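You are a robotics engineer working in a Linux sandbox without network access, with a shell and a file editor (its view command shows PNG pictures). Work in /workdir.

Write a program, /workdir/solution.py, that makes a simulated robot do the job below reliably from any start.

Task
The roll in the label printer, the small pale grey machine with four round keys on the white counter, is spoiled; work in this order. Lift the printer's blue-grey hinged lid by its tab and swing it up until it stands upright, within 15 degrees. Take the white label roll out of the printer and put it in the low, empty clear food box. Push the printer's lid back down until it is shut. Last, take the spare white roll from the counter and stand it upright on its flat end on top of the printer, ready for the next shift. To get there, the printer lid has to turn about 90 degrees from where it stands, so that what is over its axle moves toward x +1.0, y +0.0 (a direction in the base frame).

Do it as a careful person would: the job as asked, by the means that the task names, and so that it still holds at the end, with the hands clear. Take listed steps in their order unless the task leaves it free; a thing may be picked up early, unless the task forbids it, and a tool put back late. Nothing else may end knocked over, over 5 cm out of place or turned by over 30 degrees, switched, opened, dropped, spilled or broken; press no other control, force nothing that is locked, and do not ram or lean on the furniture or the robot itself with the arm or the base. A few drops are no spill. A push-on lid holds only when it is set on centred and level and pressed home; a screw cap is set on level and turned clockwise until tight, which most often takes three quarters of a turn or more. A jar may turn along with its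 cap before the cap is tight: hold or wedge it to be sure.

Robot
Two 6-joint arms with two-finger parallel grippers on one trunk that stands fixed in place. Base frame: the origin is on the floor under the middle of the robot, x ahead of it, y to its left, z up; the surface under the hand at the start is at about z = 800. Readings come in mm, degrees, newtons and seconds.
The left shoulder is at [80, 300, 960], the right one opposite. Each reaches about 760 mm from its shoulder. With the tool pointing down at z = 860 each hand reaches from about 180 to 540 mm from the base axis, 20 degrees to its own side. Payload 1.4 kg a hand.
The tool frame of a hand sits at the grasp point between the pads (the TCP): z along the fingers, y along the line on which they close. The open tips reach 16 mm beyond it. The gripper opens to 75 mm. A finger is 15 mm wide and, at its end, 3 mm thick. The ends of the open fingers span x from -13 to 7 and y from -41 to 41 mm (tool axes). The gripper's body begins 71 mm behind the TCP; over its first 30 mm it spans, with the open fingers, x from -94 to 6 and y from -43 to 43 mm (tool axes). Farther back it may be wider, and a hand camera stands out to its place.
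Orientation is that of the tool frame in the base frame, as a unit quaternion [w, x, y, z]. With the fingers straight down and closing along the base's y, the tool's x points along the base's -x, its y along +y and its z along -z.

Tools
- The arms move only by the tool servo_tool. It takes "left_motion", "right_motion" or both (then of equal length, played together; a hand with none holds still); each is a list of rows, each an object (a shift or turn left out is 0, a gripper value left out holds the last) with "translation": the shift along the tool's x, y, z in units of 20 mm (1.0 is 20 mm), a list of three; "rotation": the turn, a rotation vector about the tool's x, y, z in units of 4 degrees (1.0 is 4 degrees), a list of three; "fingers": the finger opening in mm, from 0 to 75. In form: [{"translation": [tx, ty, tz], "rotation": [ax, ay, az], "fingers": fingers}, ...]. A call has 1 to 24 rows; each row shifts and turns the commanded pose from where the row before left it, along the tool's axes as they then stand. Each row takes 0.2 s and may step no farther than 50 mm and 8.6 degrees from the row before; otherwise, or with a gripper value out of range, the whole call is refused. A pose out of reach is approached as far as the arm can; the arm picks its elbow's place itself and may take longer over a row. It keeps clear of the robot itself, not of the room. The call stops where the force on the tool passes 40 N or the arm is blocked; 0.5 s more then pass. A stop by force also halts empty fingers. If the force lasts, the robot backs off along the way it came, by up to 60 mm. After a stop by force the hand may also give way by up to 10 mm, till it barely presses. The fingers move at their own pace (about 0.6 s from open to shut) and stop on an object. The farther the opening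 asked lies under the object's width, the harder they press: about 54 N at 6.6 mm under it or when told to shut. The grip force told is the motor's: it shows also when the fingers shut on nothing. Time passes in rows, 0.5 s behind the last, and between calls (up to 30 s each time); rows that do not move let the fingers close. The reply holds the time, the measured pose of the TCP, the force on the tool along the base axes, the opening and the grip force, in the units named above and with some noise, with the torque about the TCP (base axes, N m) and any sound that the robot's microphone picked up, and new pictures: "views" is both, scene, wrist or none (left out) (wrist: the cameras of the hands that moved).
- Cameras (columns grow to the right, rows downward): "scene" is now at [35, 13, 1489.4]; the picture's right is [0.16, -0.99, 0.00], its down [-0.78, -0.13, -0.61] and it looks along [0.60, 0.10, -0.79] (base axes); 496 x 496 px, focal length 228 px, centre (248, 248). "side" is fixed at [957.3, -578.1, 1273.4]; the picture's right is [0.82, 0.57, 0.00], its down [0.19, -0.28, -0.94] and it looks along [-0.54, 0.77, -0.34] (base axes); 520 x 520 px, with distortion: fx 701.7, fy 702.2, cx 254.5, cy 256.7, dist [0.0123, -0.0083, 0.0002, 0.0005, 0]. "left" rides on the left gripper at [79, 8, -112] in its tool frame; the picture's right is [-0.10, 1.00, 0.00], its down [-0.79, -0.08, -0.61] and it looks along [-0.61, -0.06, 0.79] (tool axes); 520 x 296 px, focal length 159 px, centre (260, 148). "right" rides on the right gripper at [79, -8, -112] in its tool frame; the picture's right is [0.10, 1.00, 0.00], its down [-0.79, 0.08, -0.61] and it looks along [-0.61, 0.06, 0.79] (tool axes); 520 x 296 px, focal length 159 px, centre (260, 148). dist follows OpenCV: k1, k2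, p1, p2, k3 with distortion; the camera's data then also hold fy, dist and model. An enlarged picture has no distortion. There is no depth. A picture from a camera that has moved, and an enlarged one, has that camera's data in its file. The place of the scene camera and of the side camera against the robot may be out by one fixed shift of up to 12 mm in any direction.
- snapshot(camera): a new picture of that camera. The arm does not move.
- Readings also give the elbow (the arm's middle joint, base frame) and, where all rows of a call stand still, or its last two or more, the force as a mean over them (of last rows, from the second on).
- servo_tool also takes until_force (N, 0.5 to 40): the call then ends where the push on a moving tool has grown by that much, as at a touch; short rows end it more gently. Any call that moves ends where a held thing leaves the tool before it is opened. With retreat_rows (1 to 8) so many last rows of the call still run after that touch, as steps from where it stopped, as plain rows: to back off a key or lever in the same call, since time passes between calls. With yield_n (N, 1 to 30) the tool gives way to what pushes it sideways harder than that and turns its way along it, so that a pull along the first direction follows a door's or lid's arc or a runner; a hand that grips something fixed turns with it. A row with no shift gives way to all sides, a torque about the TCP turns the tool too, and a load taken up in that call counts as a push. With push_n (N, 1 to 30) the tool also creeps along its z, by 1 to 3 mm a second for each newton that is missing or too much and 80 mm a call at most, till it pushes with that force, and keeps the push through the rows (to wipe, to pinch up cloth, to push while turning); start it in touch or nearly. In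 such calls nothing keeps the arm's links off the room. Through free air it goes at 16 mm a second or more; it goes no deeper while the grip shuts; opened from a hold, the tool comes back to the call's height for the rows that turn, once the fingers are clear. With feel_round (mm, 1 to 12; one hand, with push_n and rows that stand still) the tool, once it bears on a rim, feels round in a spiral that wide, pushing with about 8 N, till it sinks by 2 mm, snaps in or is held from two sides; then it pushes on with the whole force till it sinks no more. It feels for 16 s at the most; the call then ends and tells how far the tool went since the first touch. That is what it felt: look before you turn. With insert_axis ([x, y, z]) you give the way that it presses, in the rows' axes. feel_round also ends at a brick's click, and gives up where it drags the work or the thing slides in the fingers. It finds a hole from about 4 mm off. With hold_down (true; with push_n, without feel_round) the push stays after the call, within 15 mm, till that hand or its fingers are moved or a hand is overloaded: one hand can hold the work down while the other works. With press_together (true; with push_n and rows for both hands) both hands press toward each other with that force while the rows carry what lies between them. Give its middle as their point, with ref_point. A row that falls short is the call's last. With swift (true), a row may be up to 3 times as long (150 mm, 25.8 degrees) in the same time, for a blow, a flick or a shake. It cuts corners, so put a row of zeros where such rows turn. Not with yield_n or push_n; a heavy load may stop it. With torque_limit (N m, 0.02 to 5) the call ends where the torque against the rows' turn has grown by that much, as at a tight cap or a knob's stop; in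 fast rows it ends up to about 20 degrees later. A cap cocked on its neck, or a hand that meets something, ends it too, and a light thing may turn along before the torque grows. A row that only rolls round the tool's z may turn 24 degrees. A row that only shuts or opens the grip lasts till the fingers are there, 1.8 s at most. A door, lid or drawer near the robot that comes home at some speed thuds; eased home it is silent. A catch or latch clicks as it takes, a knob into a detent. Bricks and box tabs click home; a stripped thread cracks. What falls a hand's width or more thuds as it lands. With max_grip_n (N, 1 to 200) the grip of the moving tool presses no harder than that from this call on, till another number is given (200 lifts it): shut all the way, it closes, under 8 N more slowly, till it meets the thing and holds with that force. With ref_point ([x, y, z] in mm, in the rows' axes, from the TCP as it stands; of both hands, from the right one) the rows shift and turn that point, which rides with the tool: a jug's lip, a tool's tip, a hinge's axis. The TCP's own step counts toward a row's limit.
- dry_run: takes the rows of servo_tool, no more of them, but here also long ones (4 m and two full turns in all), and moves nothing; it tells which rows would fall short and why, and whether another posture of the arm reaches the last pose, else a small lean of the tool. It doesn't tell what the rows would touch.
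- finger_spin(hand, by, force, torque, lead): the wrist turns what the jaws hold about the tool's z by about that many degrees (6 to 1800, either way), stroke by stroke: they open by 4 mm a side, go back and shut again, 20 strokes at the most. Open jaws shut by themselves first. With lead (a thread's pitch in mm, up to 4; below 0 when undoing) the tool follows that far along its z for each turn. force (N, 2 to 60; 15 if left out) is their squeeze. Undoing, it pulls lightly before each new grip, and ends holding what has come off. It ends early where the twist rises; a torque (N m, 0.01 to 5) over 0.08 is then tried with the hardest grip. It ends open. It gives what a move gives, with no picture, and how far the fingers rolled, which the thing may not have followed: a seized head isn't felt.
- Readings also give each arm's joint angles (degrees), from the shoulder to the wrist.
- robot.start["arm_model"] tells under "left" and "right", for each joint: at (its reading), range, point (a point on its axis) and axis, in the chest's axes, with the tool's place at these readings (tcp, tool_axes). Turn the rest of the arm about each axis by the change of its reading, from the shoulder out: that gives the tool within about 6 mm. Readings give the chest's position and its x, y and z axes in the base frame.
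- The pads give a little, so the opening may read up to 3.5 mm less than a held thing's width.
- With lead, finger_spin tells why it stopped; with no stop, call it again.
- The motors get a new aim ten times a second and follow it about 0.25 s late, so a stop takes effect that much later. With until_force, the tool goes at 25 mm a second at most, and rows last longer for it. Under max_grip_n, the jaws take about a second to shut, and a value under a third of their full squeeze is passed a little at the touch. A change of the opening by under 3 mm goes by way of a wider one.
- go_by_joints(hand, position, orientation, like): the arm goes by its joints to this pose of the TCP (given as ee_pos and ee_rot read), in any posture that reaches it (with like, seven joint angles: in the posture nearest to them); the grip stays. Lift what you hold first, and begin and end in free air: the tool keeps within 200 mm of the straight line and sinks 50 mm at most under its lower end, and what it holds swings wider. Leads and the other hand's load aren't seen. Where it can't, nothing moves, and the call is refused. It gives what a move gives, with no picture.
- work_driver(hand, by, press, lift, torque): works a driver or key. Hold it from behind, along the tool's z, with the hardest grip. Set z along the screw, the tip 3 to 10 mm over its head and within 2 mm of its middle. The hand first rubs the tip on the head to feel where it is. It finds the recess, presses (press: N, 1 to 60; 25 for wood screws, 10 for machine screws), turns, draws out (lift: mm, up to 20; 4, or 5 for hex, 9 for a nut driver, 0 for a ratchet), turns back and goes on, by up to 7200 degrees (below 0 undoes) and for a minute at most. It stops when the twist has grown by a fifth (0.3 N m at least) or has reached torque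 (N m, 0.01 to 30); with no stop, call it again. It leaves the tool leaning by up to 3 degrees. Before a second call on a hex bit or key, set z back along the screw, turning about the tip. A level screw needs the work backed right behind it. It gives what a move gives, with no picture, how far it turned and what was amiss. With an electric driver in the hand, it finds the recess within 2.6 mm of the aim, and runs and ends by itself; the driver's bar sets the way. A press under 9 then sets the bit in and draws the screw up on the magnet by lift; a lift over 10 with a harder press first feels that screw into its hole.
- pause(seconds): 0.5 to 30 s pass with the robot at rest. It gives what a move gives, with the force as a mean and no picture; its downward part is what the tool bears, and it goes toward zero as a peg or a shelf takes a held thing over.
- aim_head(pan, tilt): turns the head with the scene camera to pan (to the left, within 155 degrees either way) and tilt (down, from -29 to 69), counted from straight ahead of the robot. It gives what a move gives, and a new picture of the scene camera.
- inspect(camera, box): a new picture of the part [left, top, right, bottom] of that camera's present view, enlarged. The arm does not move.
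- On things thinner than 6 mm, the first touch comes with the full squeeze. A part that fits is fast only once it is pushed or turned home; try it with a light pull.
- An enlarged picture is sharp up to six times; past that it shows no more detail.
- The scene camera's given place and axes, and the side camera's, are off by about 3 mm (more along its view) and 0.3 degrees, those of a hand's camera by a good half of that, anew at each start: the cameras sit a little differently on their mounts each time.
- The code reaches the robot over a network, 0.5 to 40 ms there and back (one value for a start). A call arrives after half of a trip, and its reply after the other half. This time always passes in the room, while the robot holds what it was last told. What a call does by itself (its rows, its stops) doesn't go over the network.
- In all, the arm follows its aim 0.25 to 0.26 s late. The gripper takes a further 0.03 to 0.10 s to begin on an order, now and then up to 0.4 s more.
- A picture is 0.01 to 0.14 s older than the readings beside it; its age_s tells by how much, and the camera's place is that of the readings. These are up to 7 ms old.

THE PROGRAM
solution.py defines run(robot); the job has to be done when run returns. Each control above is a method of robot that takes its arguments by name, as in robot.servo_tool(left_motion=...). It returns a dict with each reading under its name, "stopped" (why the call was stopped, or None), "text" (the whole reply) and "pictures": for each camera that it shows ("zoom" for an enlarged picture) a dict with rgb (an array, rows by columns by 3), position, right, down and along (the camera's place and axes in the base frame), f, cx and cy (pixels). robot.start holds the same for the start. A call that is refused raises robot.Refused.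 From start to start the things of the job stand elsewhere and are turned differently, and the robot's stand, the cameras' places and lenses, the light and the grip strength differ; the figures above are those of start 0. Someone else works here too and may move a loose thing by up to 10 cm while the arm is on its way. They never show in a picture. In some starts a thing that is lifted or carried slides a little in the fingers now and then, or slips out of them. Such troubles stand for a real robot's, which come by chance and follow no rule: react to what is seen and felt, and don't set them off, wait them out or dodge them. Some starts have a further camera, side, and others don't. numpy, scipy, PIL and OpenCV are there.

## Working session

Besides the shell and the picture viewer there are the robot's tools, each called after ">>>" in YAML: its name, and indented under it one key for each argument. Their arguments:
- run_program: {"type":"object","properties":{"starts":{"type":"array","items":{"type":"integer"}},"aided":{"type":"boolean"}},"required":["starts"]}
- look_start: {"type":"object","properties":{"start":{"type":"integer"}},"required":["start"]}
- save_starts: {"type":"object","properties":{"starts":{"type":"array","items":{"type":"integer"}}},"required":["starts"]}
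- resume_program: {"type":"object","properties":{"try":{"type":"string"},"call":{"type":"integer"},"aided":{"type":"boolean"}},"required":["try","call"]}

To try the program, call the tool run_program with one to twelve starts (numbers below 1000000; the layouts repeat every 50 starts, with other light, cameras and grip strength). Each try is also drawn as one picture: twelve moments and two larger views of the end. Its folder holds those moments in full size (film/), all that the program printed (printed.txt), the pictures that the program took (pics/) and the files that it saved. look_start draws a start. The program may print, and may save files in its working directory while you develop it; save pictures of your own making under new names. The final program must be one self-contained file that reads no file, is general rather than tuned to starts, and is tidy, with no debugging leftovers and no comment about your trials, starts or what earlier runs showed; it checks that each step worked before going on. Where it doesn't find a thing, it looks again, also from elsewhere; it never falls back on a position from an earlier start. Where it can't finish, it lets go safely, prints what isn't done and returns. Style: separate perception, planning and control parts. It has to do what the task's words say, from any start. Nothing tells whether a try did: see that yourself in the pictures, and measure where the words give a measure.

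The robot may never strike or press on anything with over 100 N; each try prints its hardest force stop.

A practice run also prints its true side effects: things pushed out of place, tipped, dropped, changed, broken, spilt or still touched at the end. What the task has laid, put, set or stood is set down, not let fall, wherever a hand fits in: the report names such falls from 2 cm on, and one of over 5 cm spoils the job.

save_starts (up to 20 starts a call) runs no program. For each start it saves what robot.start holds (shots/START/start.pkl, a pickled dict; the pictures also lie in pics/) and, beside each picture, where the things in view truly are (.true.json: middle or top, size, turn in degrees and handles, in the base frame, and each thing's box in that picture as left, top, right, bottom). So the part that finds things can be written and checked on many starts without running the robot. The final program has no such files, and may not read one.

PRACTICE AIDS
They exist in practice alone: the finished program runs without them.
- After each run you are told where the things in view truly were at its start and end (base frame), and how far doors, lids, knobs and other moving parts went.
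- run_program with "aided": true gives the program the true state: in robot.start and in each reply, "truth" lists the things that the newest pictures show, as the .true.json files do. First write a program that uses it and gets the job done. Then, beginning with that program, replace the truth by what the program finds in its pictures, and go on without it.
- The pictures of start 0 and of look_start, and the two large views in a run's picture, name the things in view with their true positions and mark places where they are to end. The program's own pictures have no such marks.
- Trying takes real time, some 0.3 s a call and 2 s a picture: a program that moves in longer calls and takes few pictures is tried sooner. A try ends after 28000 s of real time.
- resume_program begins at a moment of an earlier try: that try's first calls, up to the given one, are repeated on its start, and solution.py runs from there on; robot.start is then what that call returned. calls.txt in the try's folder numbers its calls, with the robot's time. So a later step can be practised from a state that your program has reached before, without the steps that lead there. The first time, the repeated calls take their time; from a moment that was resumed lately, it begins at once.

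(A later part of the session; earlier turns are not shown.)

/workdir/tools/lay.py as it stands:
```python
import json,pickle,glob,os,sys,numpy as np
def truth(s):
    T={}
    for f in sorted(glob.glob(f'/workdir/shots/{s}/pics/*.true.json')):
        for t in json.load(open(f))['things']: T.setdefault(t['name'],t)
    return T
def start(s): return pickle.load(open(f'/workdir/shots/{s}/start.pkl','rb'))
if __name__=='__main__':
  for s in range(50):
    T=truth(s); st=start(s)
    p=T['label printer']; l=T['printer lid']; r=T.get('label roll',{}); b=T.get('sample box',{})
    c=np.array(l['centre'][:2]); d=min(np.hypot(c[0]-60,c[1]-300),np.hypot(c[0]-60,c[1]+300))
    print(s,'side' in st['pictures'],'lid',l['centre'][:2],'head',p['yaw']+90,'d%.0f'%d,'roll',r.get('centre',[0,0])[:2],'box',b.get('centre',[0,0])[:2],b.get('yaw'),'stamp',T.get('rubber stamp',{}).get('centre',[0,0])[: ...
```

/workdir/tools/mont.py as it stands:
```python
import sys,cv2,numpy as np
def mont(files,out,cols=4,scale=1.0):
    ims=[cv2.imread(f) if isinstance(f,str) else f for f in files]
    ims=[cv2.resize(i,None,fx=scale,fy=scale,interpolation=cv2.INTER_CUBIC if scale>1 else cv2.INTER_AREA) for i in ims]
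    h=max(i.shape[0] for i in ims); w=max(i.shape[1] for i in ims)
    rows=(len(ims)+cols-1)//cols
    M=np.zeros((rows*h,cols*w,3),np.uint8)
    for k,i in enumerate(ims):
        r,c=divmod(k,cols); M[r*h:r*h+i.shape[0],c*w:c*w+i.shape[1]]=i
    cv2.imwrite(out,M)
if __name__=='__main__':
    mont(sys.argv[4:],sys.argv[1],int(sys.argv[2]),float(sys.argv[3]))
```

```bash
cd /workdir && cat src/30_plan.py src/31_rolls.py
```

```text
# ======================================================================================
# Planning
# ======================================================================================

WORLD = Pose(np.zeros(3), np.eye(3))


# ---- What is in the way ----

class Solid(namedtuple("Solid", "frame low high comfort rounding drum", defaults=(0.0, False))):
    """A block, or a drum about z, and the distance that the hand likes to keep from it."""

    def distance(self, points):
        """Signed distances of points, given as rows of x, y and z."""
        back = np.swapaxes(self.frame.R, -1, -2).astype(np.float32)
        x, y, z = np.moveaxis(back @ (points - self.frame.p[..., None].astype(np.float32)), -2, 0)
        local = (np.sqrt(x * x + y * y), 0.0, z) if self.drum else (x, y, z)
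        a, b, c = (np.maximum(float(lo) - v, v - float(hi)) for v, lo, hi in zip(local, self.low, self.high))
        outside = np.sqrt(np.maximum(a, 0) ** 2 + np.maximum(b, 0) ** 2 + np.maximum(c, 0) ** 2)
        return outside + np.minimum(np.maximum(np.maximum(a, b), c), 0) - self.rounding


class Clutter(namedtuple("Clutter", "chart comfort")):
    """Unknown things on the counter. They may be flat, so they deter the hand but never bar it."""

    def distance(self, points):
        x, y, z = np.moveaxis(points, -2, 0)
        return np.maximum(np.maximum(self.chart.to_clutter(x, y), z - COUNTER - CLUTTER_HEIGHT), 0) + 0.45 * self.comfort


ROOM = [Solid(WORLD, (-1000, -2000, 0), (2000, 2000, COUNTER), 10),
        Solid(WORLD, (-200, -420, 0), (150, 420, 950), 30),         # the robot's shoulders
        Solid(WORLD, (-200, -80, 0), (120, 80, 1700), 30)]          # and its neck


def printer_solids(printer):
    """The keys, the front block with its outlet, and the walls and shelves of the bay."""
    back, side, foot = HINGE[0], HALF_WIDTH, COUNTER - PANEL_HEIGHT - 30
    blocks = [((KEY_X - 11, -68, -20), (KEY_X + 11, 68, KEY_TOP), 12),
              ((FRONT, -side, foot), (BAY_FRONT, side, 0), 6),
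              ((OUTLET_FRONT, -45, foot), (FRONT, 45, -25), 8),
              ((BAY_BACK, -side, foot), (back, side, 0), 6),
              ((BAY_START, BAY_SIDE, foot), (back, side, 0), 6),
              ((BAY_START, -side, foot), (back, -BAY_SIDE, 0), 6),
              ((BAY_START, SHELF_EDGE, foot), (back, side, SHELF_TOP), 3),
              ((BAY_START, -side, foot), (back, -SHELF_EDGE, SHELF_TOP), 3),
              ((BAY_START, -side, foot), (back, side, BAY_FLOOR), 3)]
    return [Solid(printer, *block) for block in blocks]


def lid_solids(printer, angle, comfort=10):
    """The lid's plate and its tab."""
    lid = lid_frame(printer, angle)
    return [Solid(lid, (-LID_LENGTH, -HALF_WIDTH, LID_UNDER), (0, HALF_WIDTH, LID_TOP), comfort),
            Solid(lid, (TAB_X - TAB_HALF_THICK, -TAB_HALF_WIDTH, 0),
                  (TAB_X + TAB_HALF_THICK, TAB_HALF_WIDTH, TAB_TOP), comfort)]


def box_solids(box, comfort=7):
    """The four leaning walls."""
    walls = []
    for heading in (0, 90, 180, 270):
        across, along = (0, 1) if heading % 180 == 0 else (1, 0)
        lean = math.degrees(math.atan2(BOX_MOUTH[across] - BOX_FOOT[across], BOX_MOUTH[2]))
        frame = box * standing(0, 0, 0, heading) * Pose(BOX_FOOT[across] * X, about(Y, lean))
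        walls.append(Solid(frame, (0, -BOX_RIM[along], -20), (5, BOX_RIM[along], BOX_RIM[2] + 1), comfort))
    return walls


def roll_solid(roll, comfort=10):
    return Solid(roll, (-99, -99, -ROLL_LENGTH / 2), (ROLL_RADIUS, 99, ROLL_LENGTH / 2), comfort, drum=True)


def arm_solids(model, tool):
    """The other arm, with its tool at a pose."""
    joints = skeleton(model.side, model.joints(tool)[0])[0] + model.errors[6:9]
    solids = [Solid(tool, (-96, -55, -90), (7, 55, -50), 25), Solid(tool, (-60, -42, -50), (7, 42, -10), 25),
              Solid(tool, (-44, 0, -190), (-44, 0, -90), 25, 32), Solid(tool, (0, 0, -128), (87, 0, -128), 25, 20)]
    for start, end in zip(joints[1:], joints[2:]):
        link = Pose(start, Rotation.align_vectors(end - start, Z)[0].as_matrix())
        solids.append(Solid(link, (0, 0, 0), (0, 0, np.linalg.norm(end - start)), 30, 50))
    return solids


# ---- The shape of the hand and of what it holds ----

def finger_points():
    """Points on the finger at the +y side when shut: the edges of both faces, and the inner face."""
    corners = np.array(FINGER_OUTLINE[-2:] + FINGER_OUTLINE[:-4], float)
    points = [(x, 0, z) for z in range(-50, 10, 10) for x in range(-4, z - 10, -14)]
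    for gap, share in ((6, 0), (11, 1)):
        for a, b in zip(corners, corners[1:]):
            steps = np.linspace(0, 1, math.ceil(np.linalg.norm(b - a) / gap), endpoint=False)
            points += [(x, share * thick, z) for x, z, thick in a + steps[:, None] * (b - a)]
    return np.array(points)


FINGER_POINTS = finger_points()
HAND_BALLS = np.array(
    [(x, y, -78, 16) for x in (-84, -58, -32, -6) for y in (-32, -11, 11, 32)]
    + [(-44, 0, z, 32) for z in (-105, -135, -165)] + [(x, 0, -131, 10) for x in (5, 30, 55)]
    + [(87, y, -123, 17) for y in (-8, 8)], float)
ROLL_POINTS = np.array([(ROLL_RADIUS * math.cos(a), ROLL_RADIUS * math.sin(a), z * ROLL_LENGTH / 2)
                        for a in np.radians(np.arange(0, 360, 22.5)) for z in (-1, 0, 1)])

# A stretch of motion: tool poses (samples by steps), the fingers' opening, what to keep clear of,
# and the frame of a held roll in the tool.
Leg = namedtuple("Leg", "poses opening solids held", defaults=(None,))
Plan = namedtuple("Plan", "side values legs strain cost")


def lack(room, comfort):
    """0 where there is comfortable room, 1 where there is none, and more beyond that."""
    return np.maximum(0, 1 - room / comfort)


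def reach_strain(model, leg):
    return lack(model.freedom(leg.poses), 8)


def contact_strain(model, leg):
    poses = leg.poses
    if not leg.solids:
        return np.zeros(poses.p.shape[:-1])
    fingers = FINGER_POINTS + np.reshape(leg.opening, (-1, 1, 1, 1)) / 2 * Y
    elbow, wrist, hand = np.moveaxis(skeleton(model.side, model.joints(poses)[0])[0][..., 1:, :], -2, 0)
    links = np.stack([hand, wrist, 0.75 * wrist + 0.25 * elbow, 0.5 * (wrist + elbow)], -2) + model.errors[6:9]
    parts = [(poses.carry(fingers), 0), (poses.carry(fingers * vec(1, -1, 1)), 0),
             (poses.carry(HAND_BALLS[:, :3]), HAND_BALLS[:, 3]), (links, vec(55, 45, 40, 40))]
    if leg.held is not None:
        parts.append(((poses * leg.held).carry(ROLL_POINTS), 0))
    points = np.swapaxes(np.concatenate([p for p, _ in parts], -2), -1, -2).astype(np.float32, order="C")
    radii = np.concatenate([np.broadcast_to(r, p.shape[-2]) for p, r in parts]).astype(np.float32)
    return np.max([lack((solid.distance(points) - radii).min(-1), solid.comfort) for solid in leg.solids], 0)


def search(model, propose, bounds, guess=None):
    """The values within bounds for which the proposed motion strains least.

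    propose(*values) takes columns of samples and returns legs, further strains and a penalty.
    A plan can be carried out if its strain is under 1.
    """
    random, (low, high) = np.random.default_rng(0), np.array(bounds, float).T
    everything = (reach_strain, contact_strain)

    def rate(samples, checks):
        legs, strains, penalty = propose(*samples.T[..., None])
        strains = list(strains) + [check(model, leg) for leg in legs for check in checks]
        worst = np.array([s.max(-1) for s in strains])
        cost = (worst ** 2 + 5 * np.maximum(worst - 0.85, 0)).sum(0) + 0.5 * sum((s ** 2).mean(-1) for s in strains)
        return cost + penalty[:, 0], worst.max(0), legs

    def fittest(samples, count, checks):
        costs = np.concatenate([rate(part, checks)[0] for part in np.array_split(samples, len(samples) // 300 + 1)])
        return samples[np.argsort(costs)[:count]]

    best = np.array([low if guess is None else guess], float)
    if guess is None or rate(best, everything)[0][0] > 0.1:
        reachable = fittest(random.uniform(low, high, (1000 * len(low), len(low))), 70 * len(low), (reach_strain,))
        best = fittest(np.concatenate([best, reachable]), 40, everything)
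        for keep in np.geomspace(30, 5, len(low) + 2).astype(int):
            first, second, third = best[random.integers(len(best), size=(3, 150))]
            noise = random.normal(size=first.shape) * (high - low) * 0.15 ** random.uniform(1, 2.6, (150, 1))
            children = np.clip(first + random.uniform(0, 0.7, (150, 1)) * (second - third) + noise, low, high)
            best = fittest(np.concatenate([best, children]), keep, everything)
    cost, strain, legs = rate(best[:1], everything)
    return Plan(model.side, best[0], [unstack(leg.poses.pick(0)) for leg in legs], strain[0], cost[0])


def cheapest(plans):
    return min(plans, key=lambda plan: plan.cost)


def holding(point, axes, in_tool=np.zeros(3)):
    """Tool poses with these axes that bring a point of the tool to a place."""
    place = point - apply(axes, in_tool)
    return Pose(place, np.broadcast_to(axes, place.shape + (3,)))


def drawn_back(pose, shift, shares=(1.0, 0.6, 0.3, 0.12, 0.0)):
    """A straight line that ends at the pose."""
    return holding(pose.p + shift * np.array(shares)[:, None], pose.R)


# ---- Getting about ----

def parking_pose(side):
    """Beside the counter's working area, out of the scene camera's way."""
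    return Pose(vec(240, 450 * SIDES[side], 1010), tool_axes(40.0 * SIDES[side], 10.0))


def plan_transit(model, start, goal, opening, around, held=None):
    """A path by the joints, bowed as much as it takes. The second leg is the path."""
    first, last = model.joints(stack([start, goal]))[0]
    shares = np.linspace(0, 1, 6 + int(max(abs(last - first).max() / 7, start.gap(goal)[0] / 30)))
    wary = [solid._replace(comfort=max(solid.comfort, 22)) for solid in around]

    def propose(bulge, *detour):
        hump = np.abs(np.sin(math.pi * shares)) ** bulge
        path = model.pose(first + (last - first) * shares[:, None] + hump[..., None] * np.stack(detour, -1))
        sagged = path.shifted(-min(25, start.gap(goal)[0] / 8) * hump[..., None] * Z)
        legs = [Leg(sagged.pick((slice(None), slice(1, -1))), opening, wary, held), Leg(path, opening, [])]
        return legs, [], sum((d / 110) ** 2 for d in detour)

    return search(model, propose, [(0.5, 1.5), (-20, 20), (-40, 15)] + [(-35, 35)] * 4, guess=(1, 0, 0, 0, 0, 0, 0))


def plan_look(model, target, axes, around):
    """A pose with nearly these axes from which the hand camera looks down on a target."""
    wary = [solid._replace(comfort=45) for solid in around]

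    def propose(x, y, z, *twist):
        pose = holding(target, turn(np.stack(twist, -1)) @ axes, points_of(x, y, z))
        steepness = unit(pose.at(HAND_CAMERA) - target)[..., 2]
        penalty = ((x - 10) / 70) ** 2 + (y / 60) ** 2 + ((z - 115) / 120) ** 2 + sum((t / 90) ** 2 for t in twist)
        return [Leg(pose, OPEN, wary)], [lack(steepness - 0.3, 0.4)], penalty

    return search(model, propose, [(-20, 45), (-50, 50), (70, 220)] + [(-50, 50)] * 3)


# ---- The lid ----

TAB_PINCH, TAB_IN_TOOL = vec(TAB_X - 1, 0, 15), vec(2, 0, 7.5)
PRESS_GAP = 5.0


def plan_lift(model, printer, around):
    """Pinch the tab by its ends and let it pivot between the pads. Legs: approach, swing."""
    shares = np.linspace(0, 1, 9)

    def propose(first_tilt, middle_tilt, last_tilt, angle):
        angles = angle * shares
        tilts = (1 - shares) ** 2 * first_tilt + 2 * shares * (1 - shares) * middle_tilt + shares ** 2 * last_tilt
        swing = holding(lid_frame(printer, angles).at(TAB_PINCH), printer.R @ tool_axes(0.0, tilts), TAB_IN_TOOL)
        first = swing.pick((slice(None), [0]))
        approach = drawn_back(first, -45 * first.R[..., 2], (1.0, 0.5, 0.2))
        fixed = around + printer_solids(printer)
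        legs = [Leg(approach, OPEN, fixed + lid_solids(printer, 0.0, 5)),
                Leg(swing, 2 * TAB_HALF_WIDTH, fixed + lid_solids(printer, angles, 1.5)[:1])]
        return legs, [], (UPRIGHT - angle) / 40 + ((first_tilt - 30) / 80) ** 2 + ((last_tilt - first_tilt) / 120) ** 2

    return search(model, propose, [(5, 58), (5, 70), (5, 80), (30, UPRIGHT)])


def plan_cage(model, printer, start, ends, around, at_start=()):
    """Take the lid's edge loosely between the fingers and swing it to an angle within ends, the
    nearer to the first of them the better. Legs: approach, swing, retreat."""
    shares, toward = np.linspace(0, 1, 7), -SIDES[model.side]

    def propose(angle, opening, radius, across, offset, *axes):
        angles = start + (angle - start) * shares
        lid = lid_frame(printer, angles)
        R = tool_axes(*(a + (b - a) * shares for a, b in zip(axes[:3], axes[3:])))
        swing = holding(lid.at(points_of(-radius, across, offset)), R)
        in_lid = lid.inverse() * swing
        tips = [in_lid.at(points_of(0, sign * opening / 2, 11)) for sign in (1, -1)]
        inset = np.minimum(*(np.minimum(HALF_WIDTH - abs(t[..., 1]), LID_LENGTH + t[..., 0]) for t in tips))
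        straddle = np.minimum(np.maximum(tips[0][..., 2], tips[1][..., 2]), -np.minimum(tips[0][..., 2], tips[1][..., 2]))
        outward = -apply(lid.R, unit(in_lid.R[..., 2] * vec(1, 1, 0)))
        ways = [drawn_back(swing.pick((slice(None), [k])), 55 * outward[:, [k]], (1.0, 0.6, 0.3, 0.0)) for k in (0, -1)]
        fixed = around + printer_solids(printer)
        legs = [Leg(ways[0], opening, fixed + lid_solids(printer, start, 9) + list(at_start)),
                Leg(swing, opening, fixed + lid_solids(printer, angles, 5)),
                Leg(ways[1], opening, fixed + lid_solids(printer, angle, 5))]
        penalty = abs(angle - ends[0]) / 30 + (opening / 90) ** 2 + (1 - radius / LID_LENGTH) ** 2
        return legs, [lack(inset - 4, 9), lack(straddle, 4)], penalty

    axes = [sorted((-25 * toward, 100 * toward)), (5, 100), (-115, 115)]
    return search(model, propose, [sorted(ends), (24, 50), (55, 104), (-80, 80), (-12, 10)] + axes + axes)


def plan_press(model, printer, around):
    """The shut fingertips come down on the lid beside its tab. The leg ends just above it."""
    def propose(x, y, heading, tilt):
        point = lid_frame(printer, 0.0).at(points_of(x, y, LID_TOP + PRESS_GAP))
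        pose = holding(point, tool_axes(heading, tilt), vec(6.5, 0, 14))
        solids = around + printer_solids(printer) + lid_solids(printer, 0.0, 12)[1:]
        penalty = ((x + 96) / 40) ** 2 + ((abs(y) - 52) / 50) ** 2 + ((tilt - 25) / 90) ** 2
        return [Leg(drawn_back(pose, 50 * Z), 0.0, solids)], [], penalty

    return search(model, propose, [(-100, -70), (-72, 72), (-90, 90), (10, 62)])


# ---- The rolls ----

# The roll's frame in the tool, its width there, the opening to approach with, and how poor the hold is.
Hold = namedtuple("Hold", "roll width opening poorness")
# A place for a roll: a frame on the surface, how far off it the roll may be, and whether it is to stand.
Spot = namedtuple("Spot", "frame slack upright")


def end_grip(depth, forward, skew, twist):
    """A roll held by its flat ends."""
    roll = Pose(points_of(forward, 0, depth), about(X, skew) @ about(Z, twist) @ facing(Y, Z))
    poorness = (depth / 38) ** 4 + (forward / 25) ** 2 + (skew / 18) ** 2 + (twist / 18) ** 2
    return Hold(roll, ROLL_LENGTH, OPEN, poorness)


def side_grip(lean, along):
    """A roll held across its diameter, with its axis leaning away from the fingers."""
    axis = about(Y, lean)[..., 2]
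    roll = Pose(vec(-3, 0, 0) + along[..., None] * axis, facing(axis, Z))
    return Hold(roll, 2 * ROLL_RADIUS, OPEN, ((along - 6 * axis[..., 2]) / 30) ** 2 + (axis[..., 2] / 2.5) ** 2)


GRIP_BOUNDS = {end_grip: [(2, 29), (-8, 8), (-12, 12), (-12, 12)], side_grip: [(10, 170), (-16, 16)]}
WAY_BOUNDS = [(-1, 1), (-120, 120), (0, 1.5)]


def way_to(side, roll, hold, length, flip, spin, slant):
    """A straight way down to the pose in which the tool has this hold of the roll."""
    outward = unit((roll.p - arm_foot(side)) * vec(1, 1, 0))
    axis = roll.R[..., 2] * np.where(flip > 0, 1, -1)[..., None]
    tool = Pose(roll.p, facing(axis, outward - Z) @ about(Z, spin)) * hold.roll.inverse()
    return drawn_back(tool, length * unit(Z - slant[..., None] * tool.R[..., 2]))


def pick_leg(side, roll, hold, around, *way):
    return Leg(way_to(side, roll, hold, 70, *way), hold.opening, around + [roll_solid(roll, 7)])


def place_bounds(spot):
    return [(-spot.slack[0], spot.slack[0]), (-spot.slack[1], spot.slack[1]), (-90, 90)] + WAY_BOUNDS


def place_legs(side, spot, hold, around, x, y, heading, *way):
    """The way down with the roll, the same way up with open fingers, and a penalty."""
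    roll = spot.frame * resting_rolls(x, y, 0, None if spot.upright else heading)
    down = way_to(side, roll, hold, 55 if spot.upright else 85, *way)
    legs = [Leg(down.shifted(10 * Z), hold.width, around, hold.roll), Leg(down, hold.width + 14, around)]
    return legs, 0.3 * ((x / spot.slack[0]) ** 2 + (y / spot.slack[1]) ** 2)


def plan_pick(model, roll, grip, around, spot=None):
    """A hold of the roll with which it can also be set down at the spot. Returns the plan and the hold."""
    count = len(GRIP_BOUNDS[grip])

    def propose(*values):
        hold = grip(*values[:count])
        legs, penalty = place_legs(model.side, spot, hold, around, *values[count + 3:]) if spot else ([], 0)
        return [pick_leg(model.side, roll, hold, around, *values[count:count + 3])] + legs, [], hold.poorness + penalty

    plan = search(model, propose, GRIP_BOUNDS[grip] + WAY_BOUNDS + (place_bounds(spot) if spot else []))
    return plan, grip(*plan.values[:count])


def plan_place(model, spot, hold, around):
    """The last leg is the way down."""
    def propose(*values):
        legs, penalty = place_legs(model.side, spot, hold, around, *values)
        return legs, [], penalty

    return search(model, propose, place_bounds(spot))


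def spot_in_box(box):
    return Spot(box.shifted(BOX_FOOT[2] * Z), (40, 10), False)


def spot_on_lid(printer):
    behind_tab = TAB_X + TAB_HALF_THICK + ROLL_RADIUS + 14
    return Spot(lid_frame(printer, 0.0) * standing(behind_tab, 0, LID_TOP), (8, 40), True)


def spot_on_counter(chart, sides):
    """A bare place on the counter that is near to all of these arms."""
    far = np.max([np.hypot(chart.x - arm_foot(side)[0], chart.y - arm_foot(side)[1]) for side in sides], 0)
    best = np.argmin(np.maximum(far, 430) + 8 * np.maximum(65 - chart.room, 0) - 0.3 * chart.room)
    return Spot(standing(chart.x.flat[best], chart.y.flat[best], COUNTER), (8, 8), False)


# ---- Sliding the printer, where its bay is out of reach ----

FOOTPRINT = np.array([(x, y, -45) for x in np.linspace(OUTLET_FRONT + 15, HINGE[0], 8)
                      for y in np.linspace(-HALF_WIDTH, HALF_WIDTH, 6)])


def slid(printer, distance, heading, turned):
    middle = printer.at(PRINTER_MIDDLE) + distance[..., None] * about(Z, heading)[..., 0]
    return holding(middle, printer.R @ about(Z, turned), PRINTER_MIDDLE)


def plan_slide(model, printer, neighbours):
    """The least slide of the printer that lets this arm take the roll. The first values are for slid."""
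    def propose(distance, heading, turned, *values):
        moved, hold = slid(printer, distance, heading, turned), end_grip(*values[:4])
        around = ROOM + printer_solids(moved) + lid_solids(moved, UPRIGHT)
        footprint = np.swapaxes(moved.carry(FOOTPRINT), -1, -2)
        crowding = [lack(solid.distance(footprint).min(-1), 20) for solid in neighbours]
        leg = pick_leg(model.side, moved * CRADLE, hold, around, *values[4:])
        return [leg], crowding, hold.poorness + (distance / 90) ** 2 + (turned / 25) ** 2

    return search(model, propose, [(0, 70), (100, 260), (-15, 15)] + GRIP_BOUNDS[end_grip] + WAY_BOUNDS)


def plan_drag(model, printer, goal, around):
    """Pinch the tab of the shut lid and take the printer along. Legs: approach, drag."""
    stations = stack([printer.toward(goal, share) for share in np.linspace(0, 1, 4)])

    def propose(tilt):
        drag = holding(stations.at(HINGE + TAB_PINCH), stations.R @ tool_axes(0.0, tilt), TAB_IN_TOOL)
        first = drag.pick((slice(None), [0]))
        approach = drawn_back(first, -45 * first.R[..., 2], (1.0, 0.5, 0.2))
        legs = [Leg(approach, OPEN, around + printer_solids(printer) + lid_solids(printer, 0.0, 5)),
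                Leg(drag, 2 * TAB_HALF_WIDTH, around + printer_solids(stations))]
        return legs, [], ((tilt - 30) / 80) ** 2

    return search(model, propose, [(5, 58)])
```

```bash
cd /workdir && cat src/40_ctl.py dev/xlib.py tools/util.py tools/par.sh; ls dev runs
```

```text
# ======================================================================================
# Control
# ======================================================================================

ROW_SHIFT, ROW_TURN, ROWS_PER_CALL = 20.0, 4.0, 24
FREE_STEP, NEAR_STEP, FINE_STEP = 30.0, 8.0, 4.0
OPEN = 75.0


def spread_out(start, waypoints, step):
    """Poses along straight lines through the waypoints, no farther apart than a step."""
    poses = []
    for end in waypoints:
        distance, angle = start.gap(end)
        count = max(1, math.ceil(max(distance / step, angle / min(7.0, 1.0 + step / 4))))
        poses += [start.toward(end, k / count) for k in range(1, count + 1)]
        start = end
    return poses


class Arm:
    """Moves one arm through world poses and keeps its latest readings."""

    def __init__(self, robot, side):
        self.robot, self.side, self.model = robot, side, ArmModel(side)
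        self.reply = robot.start
        self.command = self.reading()       # the servo's own aim, in the readings' frame
        self.aim = self.pose()              # where the tool should be, in the world
        self.trim = np.zeros(3)             # lead of the command that makes up for friction

    def value(self, name):
        return self.reply[f"{self.side}_{name}"]

    def reading(self):
        w, x, y, z = self.value("ee_rot")
        return Pose(vec(*self.value("ee_pos")), Rotation.from_quat([x, y, z, w]).as_matrix())

    def pose(self):
        return self.model.to_world(self.reading())

    def joints(self):
        return inverse(self.side, self.reading())[0]

    def width(self):
        return self.value("grip_width")

    def _send(self, commands, fingers=None, **options):
        """Run commanded poses, one a row. Returns why the arm stopped, if it did."""
        for first in range(0, len(commands), ROWS_PER_CALL):
            rows = []
            for command in commands[first:first + ROWS_PER_CALL]:
                step = self.command.inverse() * command
                rows.append({"translation": (step.p / ROW_SHIFT).tolist(),
                             "rotation": (rotvec_of(step.R) / ROW_TURN).tolist()})
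                if fingers is not None:
                    rows[-1]["fingers"] = float(fingers)
                self.command = command
            self.reply = self.robot.servo_tool(**{f"{self.side}_motion": rows}, **options)
            if self.reply["stopped"]:
                self.command, self.aim, self.trim = self.reading(), self.pose(), np.zeros(3)
                return self.reply["stopped"]
        return None

    def follow(self, waypoints, step=FREE_STEP, **options):
        """Move through world poses. Returns why the arm stopped early, if it did."""
        targets = [self.model.to_reading(pose).shifted(self.trim) for pose in waypoints]
        self.aim = waypoints[-1]
        return self._send(spread_out(self.command, targets, step), **options)

    def move(self, waypoints, step=FREE_STEP, **options):
        """Move through world poses where nothing should be in the way."""
        stopped = self.follow(waypoints, step, **options)
        if stopped:
            raise Trouble(f"the {self.side} arm was stopped: {stopped}")

    def settle(self, tolerance=1.2, tries=4, axes=np.eye(3)):
        """Lead the command until the soft joints have brought the tool to its aim."""
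        for _ in range(tries):
            miss = (self.aim.p - self.pose().p) @ axes.T @ axes
            if np.linalg.norm(miss) < tolerance:
                break
            self.trim = np.clip(self.trim + miss, -10, 10)
            self.move([self.aim, self.aim], FINE_STEP)

    def set_fingers(self, opening, rows=4, **options):
        self._send([self.command] * rows, opening, **options)

    def grip(self, force):
        """Shut the fingers with a limited force. Returns the width that they hold."""
        self.set_fingers(0, 7, max_grip_n=force)
        return self.width()

    def look(self, box=(70, 0, 450, 216)):
        """An enlarged picture of the hand camera, placed in the world, with the hand masked."""
        self._send([self.command] * 2)
        tool = self.pose()
        picture = self.robot.inspect(camera=self.side, box=list(box))["pictures"]["zoom"]
        view = View(picture, tool * self.reading().inverse())
        for solid in hand_solids(self.width()):
            view.hide(tool.carry(solid))
        return view


import pickle
np.set_printoptions(precision=1,suppress=True,linewidth=200)
LOG=open('log.txt','w')
def log(*a): print(*a,file=LOG,flush=True)
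def thing(r,name): return [t for t in r['truth'] if t['name']==name]
def zoom(robot,cam,P,half):
    v=View(robot.start['pictures'][cam]); u,w=v.project(np.array(P,float))
    return robot.inspect(camera=cam,box=[int(u-half),int(w-half),int(u+half),int(w+half)])
def show(a,tag): log(tag,a.side[0],'miss',a.pose().p-a.aim.p,rotvec_of(a.pose().R@a.aim.R.T),'F',a.value('wrist_force'),'w',a.width(),a.value('grasp_force'),a.reply['stopped'] or '',[l for l in a.reply['text'].split('\n') if 'sound' in l.lower() or 'heard' in l.lower()])
def jway(a,goal):
    q0=a.model.joints(a.aim)[0]; q1=a.model.joints(goal)[0]; n=max(1,int(np.abs(q1-q0).max()/4))
    return [a.model.pose(q0+(q1-q0)*k/n) for k in range(1,n)]+[goal]
def true_printer(robot):
    l=thing(robot.start,'printer lid')[0]; h=bearing(vec(*l['axis']))-90
    return standing(*l['pivot'][:2],885,h)*Pose(vec(-166,0,0),np.eye(3))
def calib(a,P,n=3,seed=0):
    rng=np.random.default_rng(seed); sg=SIDES[a.side]; k=0
    while k<n:
        T=Pose(P.p+[rng.uniform(-100,100),rng.uniform(-50,150)*sg,rng.uniform(70,130)],tool_axes(rng.uniform(-70,10)*sg,rng.uniform(15,45),rng.uniform(-50,50)))
        cam=T.at(HAND_CAMERA); d=T.R.T@(P.p-cam)
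        if a.model.freedom(T)<6 or cam[2]<990 or d[2]<0 or not(-0.45<d[0]/d[2]<-0.2) or abs(d[1]/d[2])>0.3 or np.linalg.norm(d)>240: continue
        a.move(jway(a,T)); v=a.look(); f=fit_panel(v,P,(14,14,10,3,3,3) if k==0 else (5,5,4,1,1,1)); seen=a.pose().inverse()*f.pose
        log('cal',f.support,(P*seen.inverse()).p-a.pose().p)
        a.model.learn(a.reading(),seen,P,f.covariance); a.aim=a.model.to_world(a.command); k+=1
def lift_arms(A):
    for s,a in A.items(): a.move([a.aim.shifted(100*Z)])
def keep(name,v,**more):
    d=dict(rgb=v.rgb.astype(np.uint8),p=v.camera.p,R=v.camera.R,f=v.focal,c=v.centre,hidden=v.hidden)
    for k,x in more.items(): d[k]=tuple(x) if isinstance(x,Pose) else x
    pickle.dump(d,open(name+'.pkl','wb'))
import sys,json,glob,os,pickle
sys.path.insert(0,'/workdir/tools')
import numpy as np, cv2
from mont import mont
from lay import truth,start
def load(f):
    f=f.replace('.png','').replace('.json','')
    c={k:(np.array(v) if isinstance(v,list) else v) for k,v in json.load(open(f+'.json')).items()}
    c['rgb']=cv2.imread(f+'.png')[...,::-1].copy(); return c
def grid(im,a,b,k,step=10):
    for x in range(int(np.ceil(a[0]/step))*step,int(a[-1]),step):
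        u=int((x-a[0])*k); cv2.line(im,(u,0),(u,14),(0,0,255),1); 
        if x%(2*step)==0: cv2.putText(im,str(x),(u-10,26),0,.4,(0,0,255))
    for y in range(int(np.ceil(b[0]/step))*step,int(b[-1]),step):
        v=int((y-b[0])*k); cv2.line(im,(0,v),(14,v),(0,0,255),1)
        if y%(2*step)==0: cv2.putText(im,str(y),(16,v+4),0,.4,(0,0,255))
def src(*names):
    import __main__
    for f in sorted(glob.glob('/workdir/src/*.py')):
        exec(compile(open(f).read(),f,'exec'),__main__.__dict__)
    np.set_printoptions(precision=1,suppress=True,linewidth=200)
def canvas(v,k=2,gamma=.7): return cv2.resize((255*(v.rgb[...,::-1]/255)**gamma).astype(np.uint8),None,fx=k,fy=k,interpolation=cv2.INTER_CUBIC)
def poly(im,v,pts,col=(0,0,255),k=2,closed=True):
    cv2.polylines(im,[np.round(((v.project(np.array(pts,float))+.5)*k-.5)*16).astype(np.int32)],closed,col,1,cv2.LINE_AA,4)
def wire(im,v,F,lo,hi,col=(0,0,255),k=2):
    c=lambda z:[F.at(np.array(p,float)) for p in ((lo[0],lo[1],z),(hi[0],lo[1],z),(hi[0],hi[1],z),(lo[0],hi[1],z))]
    poly(im,v,c(lo[2]),col,k); poly(im,v,c(hi[2]),col,k)
    for a,b in zip(c(lo[2]),c(hi[2])): poly(im,v,[a,b],col,k)
def ring(im,v,c,ax,r,col=(0,255,0),k=2):
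    ax=np.array(ax,float); a=np.cross(ax,[.3,.5,.8]); a/=np.linalg.norm(a); b=np.cross(ax,a); t=np.linspace(0,6.283,48)[:,None]
    poly(im,v,c+r*(np.cos(t)*a+np.sin(t)*b),col,k)
def true_P(s):
    import __main__ as m
    l=truth(s)['printer lid']; h=truth(s)['label printer']['yaw']+90
    return m.standing(*l['pivot'][:2],885,h)*m.Pose(np.array([-166.,0,0]),np.eye(3))

def kept(f):
    import __main__ as m
    d=pickle.load(open(f,'rb'))
    v=m.View(dict(rgb=d['rgb'],position=d['p'],right=d['R'][:,0],down=d['R'][:,1],along=d['R'][:,2],f=d['f'],cx=d['c'][0]+.5,cy=d['c'][1]+.5)); v.hidden=d['hidden']
    for k in d:
        if isinstance(d[k],tuple) and len(d[k])==2 and np.shape(d[k][1])==(3,3): d[k]=m.Pose(*d[k])
    return v,d
#!/bin/bash
export OMP_NUM_THREADS=1 OPENBLAS_NUM_THREADS=1
f=$1; shift
(python3 $f 0 "$@" > /tmp/o0 2>&1 & python3 $f 1 "$@" > /tmp/o1 2>&1; wait); cat /tmp/o0 /tmp/o1 | sort -n -s -k1,1 | sed 's/  */ /g'
dev:
base.py
e1.py
e2.py
e3.py
e4.py
e5.py
e6.py
e7.py
kin.py
vis.py
xlib.py

runs:
004_start4
005_start0
006_start9
007_start3
007_start9
008_start34
009_start48
010_start46
011_start63
011_start71
011_start82
```

View /workdir/start0/pics/000_scene.png

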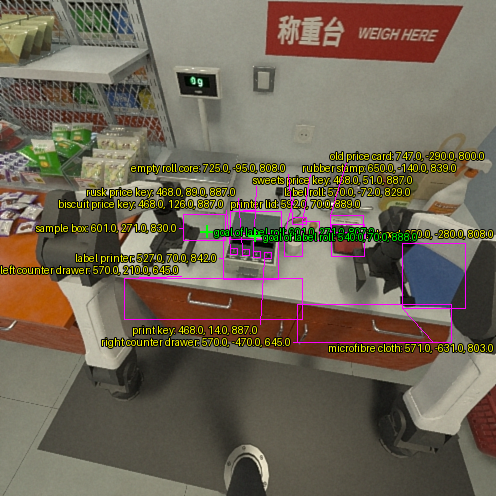

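```bash
cd /workdir && cat dev/e5.py dev/e6.py dev/e7.py; cat tools/lay.py; ls runs/011_start63 runs/011_start63/pics | head -60; ls view | tail -30; cat runs/010_start46/calls.txt | head -20
```

```text
def run(robot):
    A={s:Arm(robot,s) for s in SIDES}; lift_arms(A); P=true_printer(robot); a=A['right']; calib(a,P,4)
    head=bearing(P.R[:,0])
    def now(tag,half=85):
        r=zoom(robot,'side',P.at(vec(120,0,40)),half); show(a,tag); log('   lid',[t['now'] for t in thing(r,'printer lid')],[t['centre'] for t in thing(r,'label printer')])
    def at(th,tilt):
        R=tool_axes(head,tilt); return Pose(lid_frame(P,th).at(vec(-105,0,17))-R@vec(1,0,8),R)
    a.move(jway(a,at(0,36).shifted(40*Z))); a.settle(); a.move([at(0,36)],NEAR_STEP); a.settle(); now('at',40)
    a.grip(12); now('grip',40)
    a.move([at(t,36) for t in range(4,61,4)],NEAR_STEP); now('60')
    for t in (75,90,96):
        a.move([at(k,36) for k in np.linspace(t-6,t,3)],NEAR_STEP); now(str(t))
    a.set_fingers(75); now('open')
    a.move([a.aim.shifted(-a.aim.R[:,2]*50)],NEAR_STEP); robot.pause(seconds=3); now('off')
    R=tool_axes(head,25); a.move(jway(a,Pose(P.at(vec(30,0,120)),R))); a.look(); a.look((160,0,360,113))
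    R=tool_axes(head,15); a.move(jway(a,Pose(P.at(vec(70,0,70)),R))); a.look(); a.look((160,0,360,113))
    a.move(jway(a,Pose(vec(380,-300,1040),tool_axes(0,25))))
    zoom(robot,'scene',P.at(vec(100,0,0)),45); r=zoom(robot,'scene',P.at(vec(110,0,-30)),28); log([t for t in r['truth'] if 'roll' in t['name'] or 'lid' in t['name']])
    now('in',100)
    def hook(th,tilt=50):
        R=tool_axes(head,tilt); return Pose(lid_frame(P,th).at(vec(-110,-55,2.5))-R@vec(6.5,0,2),R)
    a.set_fingers(0); a.move(jway(a,hook(110).shifted(30*Z))); a.move([hook(110)],NEAR_STEP); now('hook')
    for t in range(100,35,-6):
        a.move([hook(t)],FINE_STEP); now('h%d'%t)
    a.move([a.aim.shifted(40*Z)])
def run(robot):
    A={s:Arm(robot,s) for s in SIDES}; lift_arms(A); P=true_printer(robot); a=A['left']; calib(a,P,4)
    head=bearing(P.R[:,0])
    def now(tag,half=85):
        r=zoom(robot,'side',P.at(vec(120,0,40)),half); show(a,tag); th=thing(r,'printer lid')[0]['now']; log('   lid',th); return th
    def at(th,tilt=32):
        R=tool_axes(head,tilt); return Pose(lid_frame(P,th).at(vec(-105,0,16))-R@vec(2,0,8),R)
    a.move(jway(a,at(0).shifted(40*Z))); a.settle(); a.move([at(0)],NEAR_STEP); a.settle(); th=0
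    log([a.model.freedom(at(t)) for t in (80,90,100)])
    for goal in (90,'look',94,97,100,88,86,84,82,80):
        if goal=='look':
            a.move([a.aim.shifted(-a.aim.R[:,2]*50)],NEAR_STEP); back=a.aim
            for k,(x,y,z,h,t) in enumerate([(30,0,120,0,25),(70,0,70,0,15),(70,30,50,-35,25),(80,-20,60,20,10)]):
                R=tool_axes(head+h,t); a.move(jway(a,Pose(P.at(vec(x,y,z)),R))); v=a.look(); keep(f'v{k}',v,P=P)
            a.move(jway(a,Pose(vec(380,300,1040),tool_axes(0,25))))
            zoom(robot,'scene',P.at(vec(100,0,0)),45); r=zoom(robot,'scene',P.at(vec(110,0,-30)),28); log([t for t in r['truth'] if 'roll' in t['name'] or 'lid' in t['name']]); log(P)
            a.move(jway(a,back)); continue
        a.move([at(th)],NEAR_STEP); a.settle(); a.grip(12)
        a.move([at(t) for t in np.linspace(th,goal,int(abs(goal-th)/4)+2)],NEAR_STEP); a.settle(); now('held %d'%goal)
        a.trim=np.zeros(3); a.aim=a.pose(); a.move([a.aim],FINE_STEP); now('relaxed')
        a.set_fingers(75); robot.pause(seconds=3); th=now('open')
        if th<60: break
def run(robot):
    A={s:Arm(robot,s) for s in SIDES}; lift_arms(A)
    for s,a in A.items(): a.move(jway(a,Pose(vec(240,450*SIDES[s],1000),tool_axes(40*SIDES[s],10))))
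    r=robot.snapshot(camera='scene'); v=View(r['pictures']['scene']); keep('scene',v,truth=r['truth'])
    for k,y in enumerate((280,0,-280)):
        u,w=v.project(vec(520,y,800)); z=robot.inspect(camera='scene',box=[int(u-v.focal*.3),int(w-v.focal*.3),int(u+v.focal*.3),int(w+v.focal*.3)]); keep('zoom%d'%k,View(z['pictures']['zoom']),truth=r['truth'])
    c=vec(*thing(r,'label roll')[0]['centre']); b=vec(*thing(r,'sample box')[0]['centre'])
    for s,p,name in (('right',c,'roll'),('left',b,'box')):
        a=A[s]; h=bearing(p-arm_foot(s))
        for k,(dh,t,up) in enumerate(((0,45,90),(20,30,130))):
            T=Pose(p+up*Z-apply(about(Z,h+dh),X)*50,tool_axes(h+dh,t))
            if a.model.freedom(T)<2: continue
            a.move(jway(a,T)); keep('%s%d'%(name,k),a.look(),truth=r['truth'],tool=a.pose())
    a=A['left']; a._send([a.command.shifted(X*40*k) for k in range(1,12)]); log(a.reply['text'])
import json,pickle,glob,os,sys,numpy as np
def truth(s):
    T={}
    for f in sorted(glob.glob(f'/workdir/shots/{s}/pics/*.true.json')):
        for t in json.load(open(f))['things']: T.setdefault(t['name'],t)
    return T
def start(s): return pickle.load(open(f'/workdir/shots/{s}/start.pkl','rb'))
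if __name__=='__main__':
  for s in range(50):
    T=truth(s); st=start(s)
    p=T['label printer']; l=T['printer lid']; r=T.get('label roll',{}); b=T.get('sample box',{})
    c=np.array(l['centre'][:2]); d=min(np.hypot(c[0]-60,c[1]-300),np.hypot(c[0]-60,c[1]+300))
    print(s,'side' in st['pictures'],'lid',l['centre'][:2],'head',p['yaw']+90,'d%.0f'%d,'roll',r.get('centre',[0,0])[:2],'box',b.get('centre',[0,0])[:2],b.get('yaw'),'stamp',T.get('rubber stamp',{}).get('centre',[0,0])[:2],p['size'],p['foot_top_z'][0])
runs/011_start63:
box0.pkl
box1.pkl
calls.txt
film
film.png
log.txt
pics
printed.txt
roll0.pkl
roll1.pkl
scene.pkl
solution.py
zoom0.pkl
zoom1.pkl
zoom2.pkl

runs/011_start63/pics:
000_left.json
000_left.png
000_right.json
000_right.png
000_scene.json
000_scene.png
000_side.json
000_side.png
006_scene.json
006_scene.png
007_zoom.json
007_zoom.png
008_zoom.json
008_zoom.png
009_zoom.json
009_zoom.png
012_zoom.json
012_zoom.png
016_zoom.json
016_zoom.png
020_zoom.json
020_zoom.png
023_zoom.json
023_zoom.png
a.png
b.png
1 1.4 s servo_tool
2 2.7 s servo_tool
3 5.7 s servo_tool
4 6.6 s servo_tool
5 6.7 s inspect
6 12.6 s servo_tool
7 14.1 s servo_tool
8 15.1 s servo_tool
9 15.1 s inspect
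10 20.0 s servo_tool
11 21.0 s servo_tool
12 21.0 s inspect
13 24.1 s servo_tool
14 25.0 s servo_tool
15 25.1 s inspect
16 27.8 s servo_tool
17 28.7 s servo_tool
18 29.6 s servo_tool
19 31.4 s servo_tool
20 32.5 s servo_tool
```

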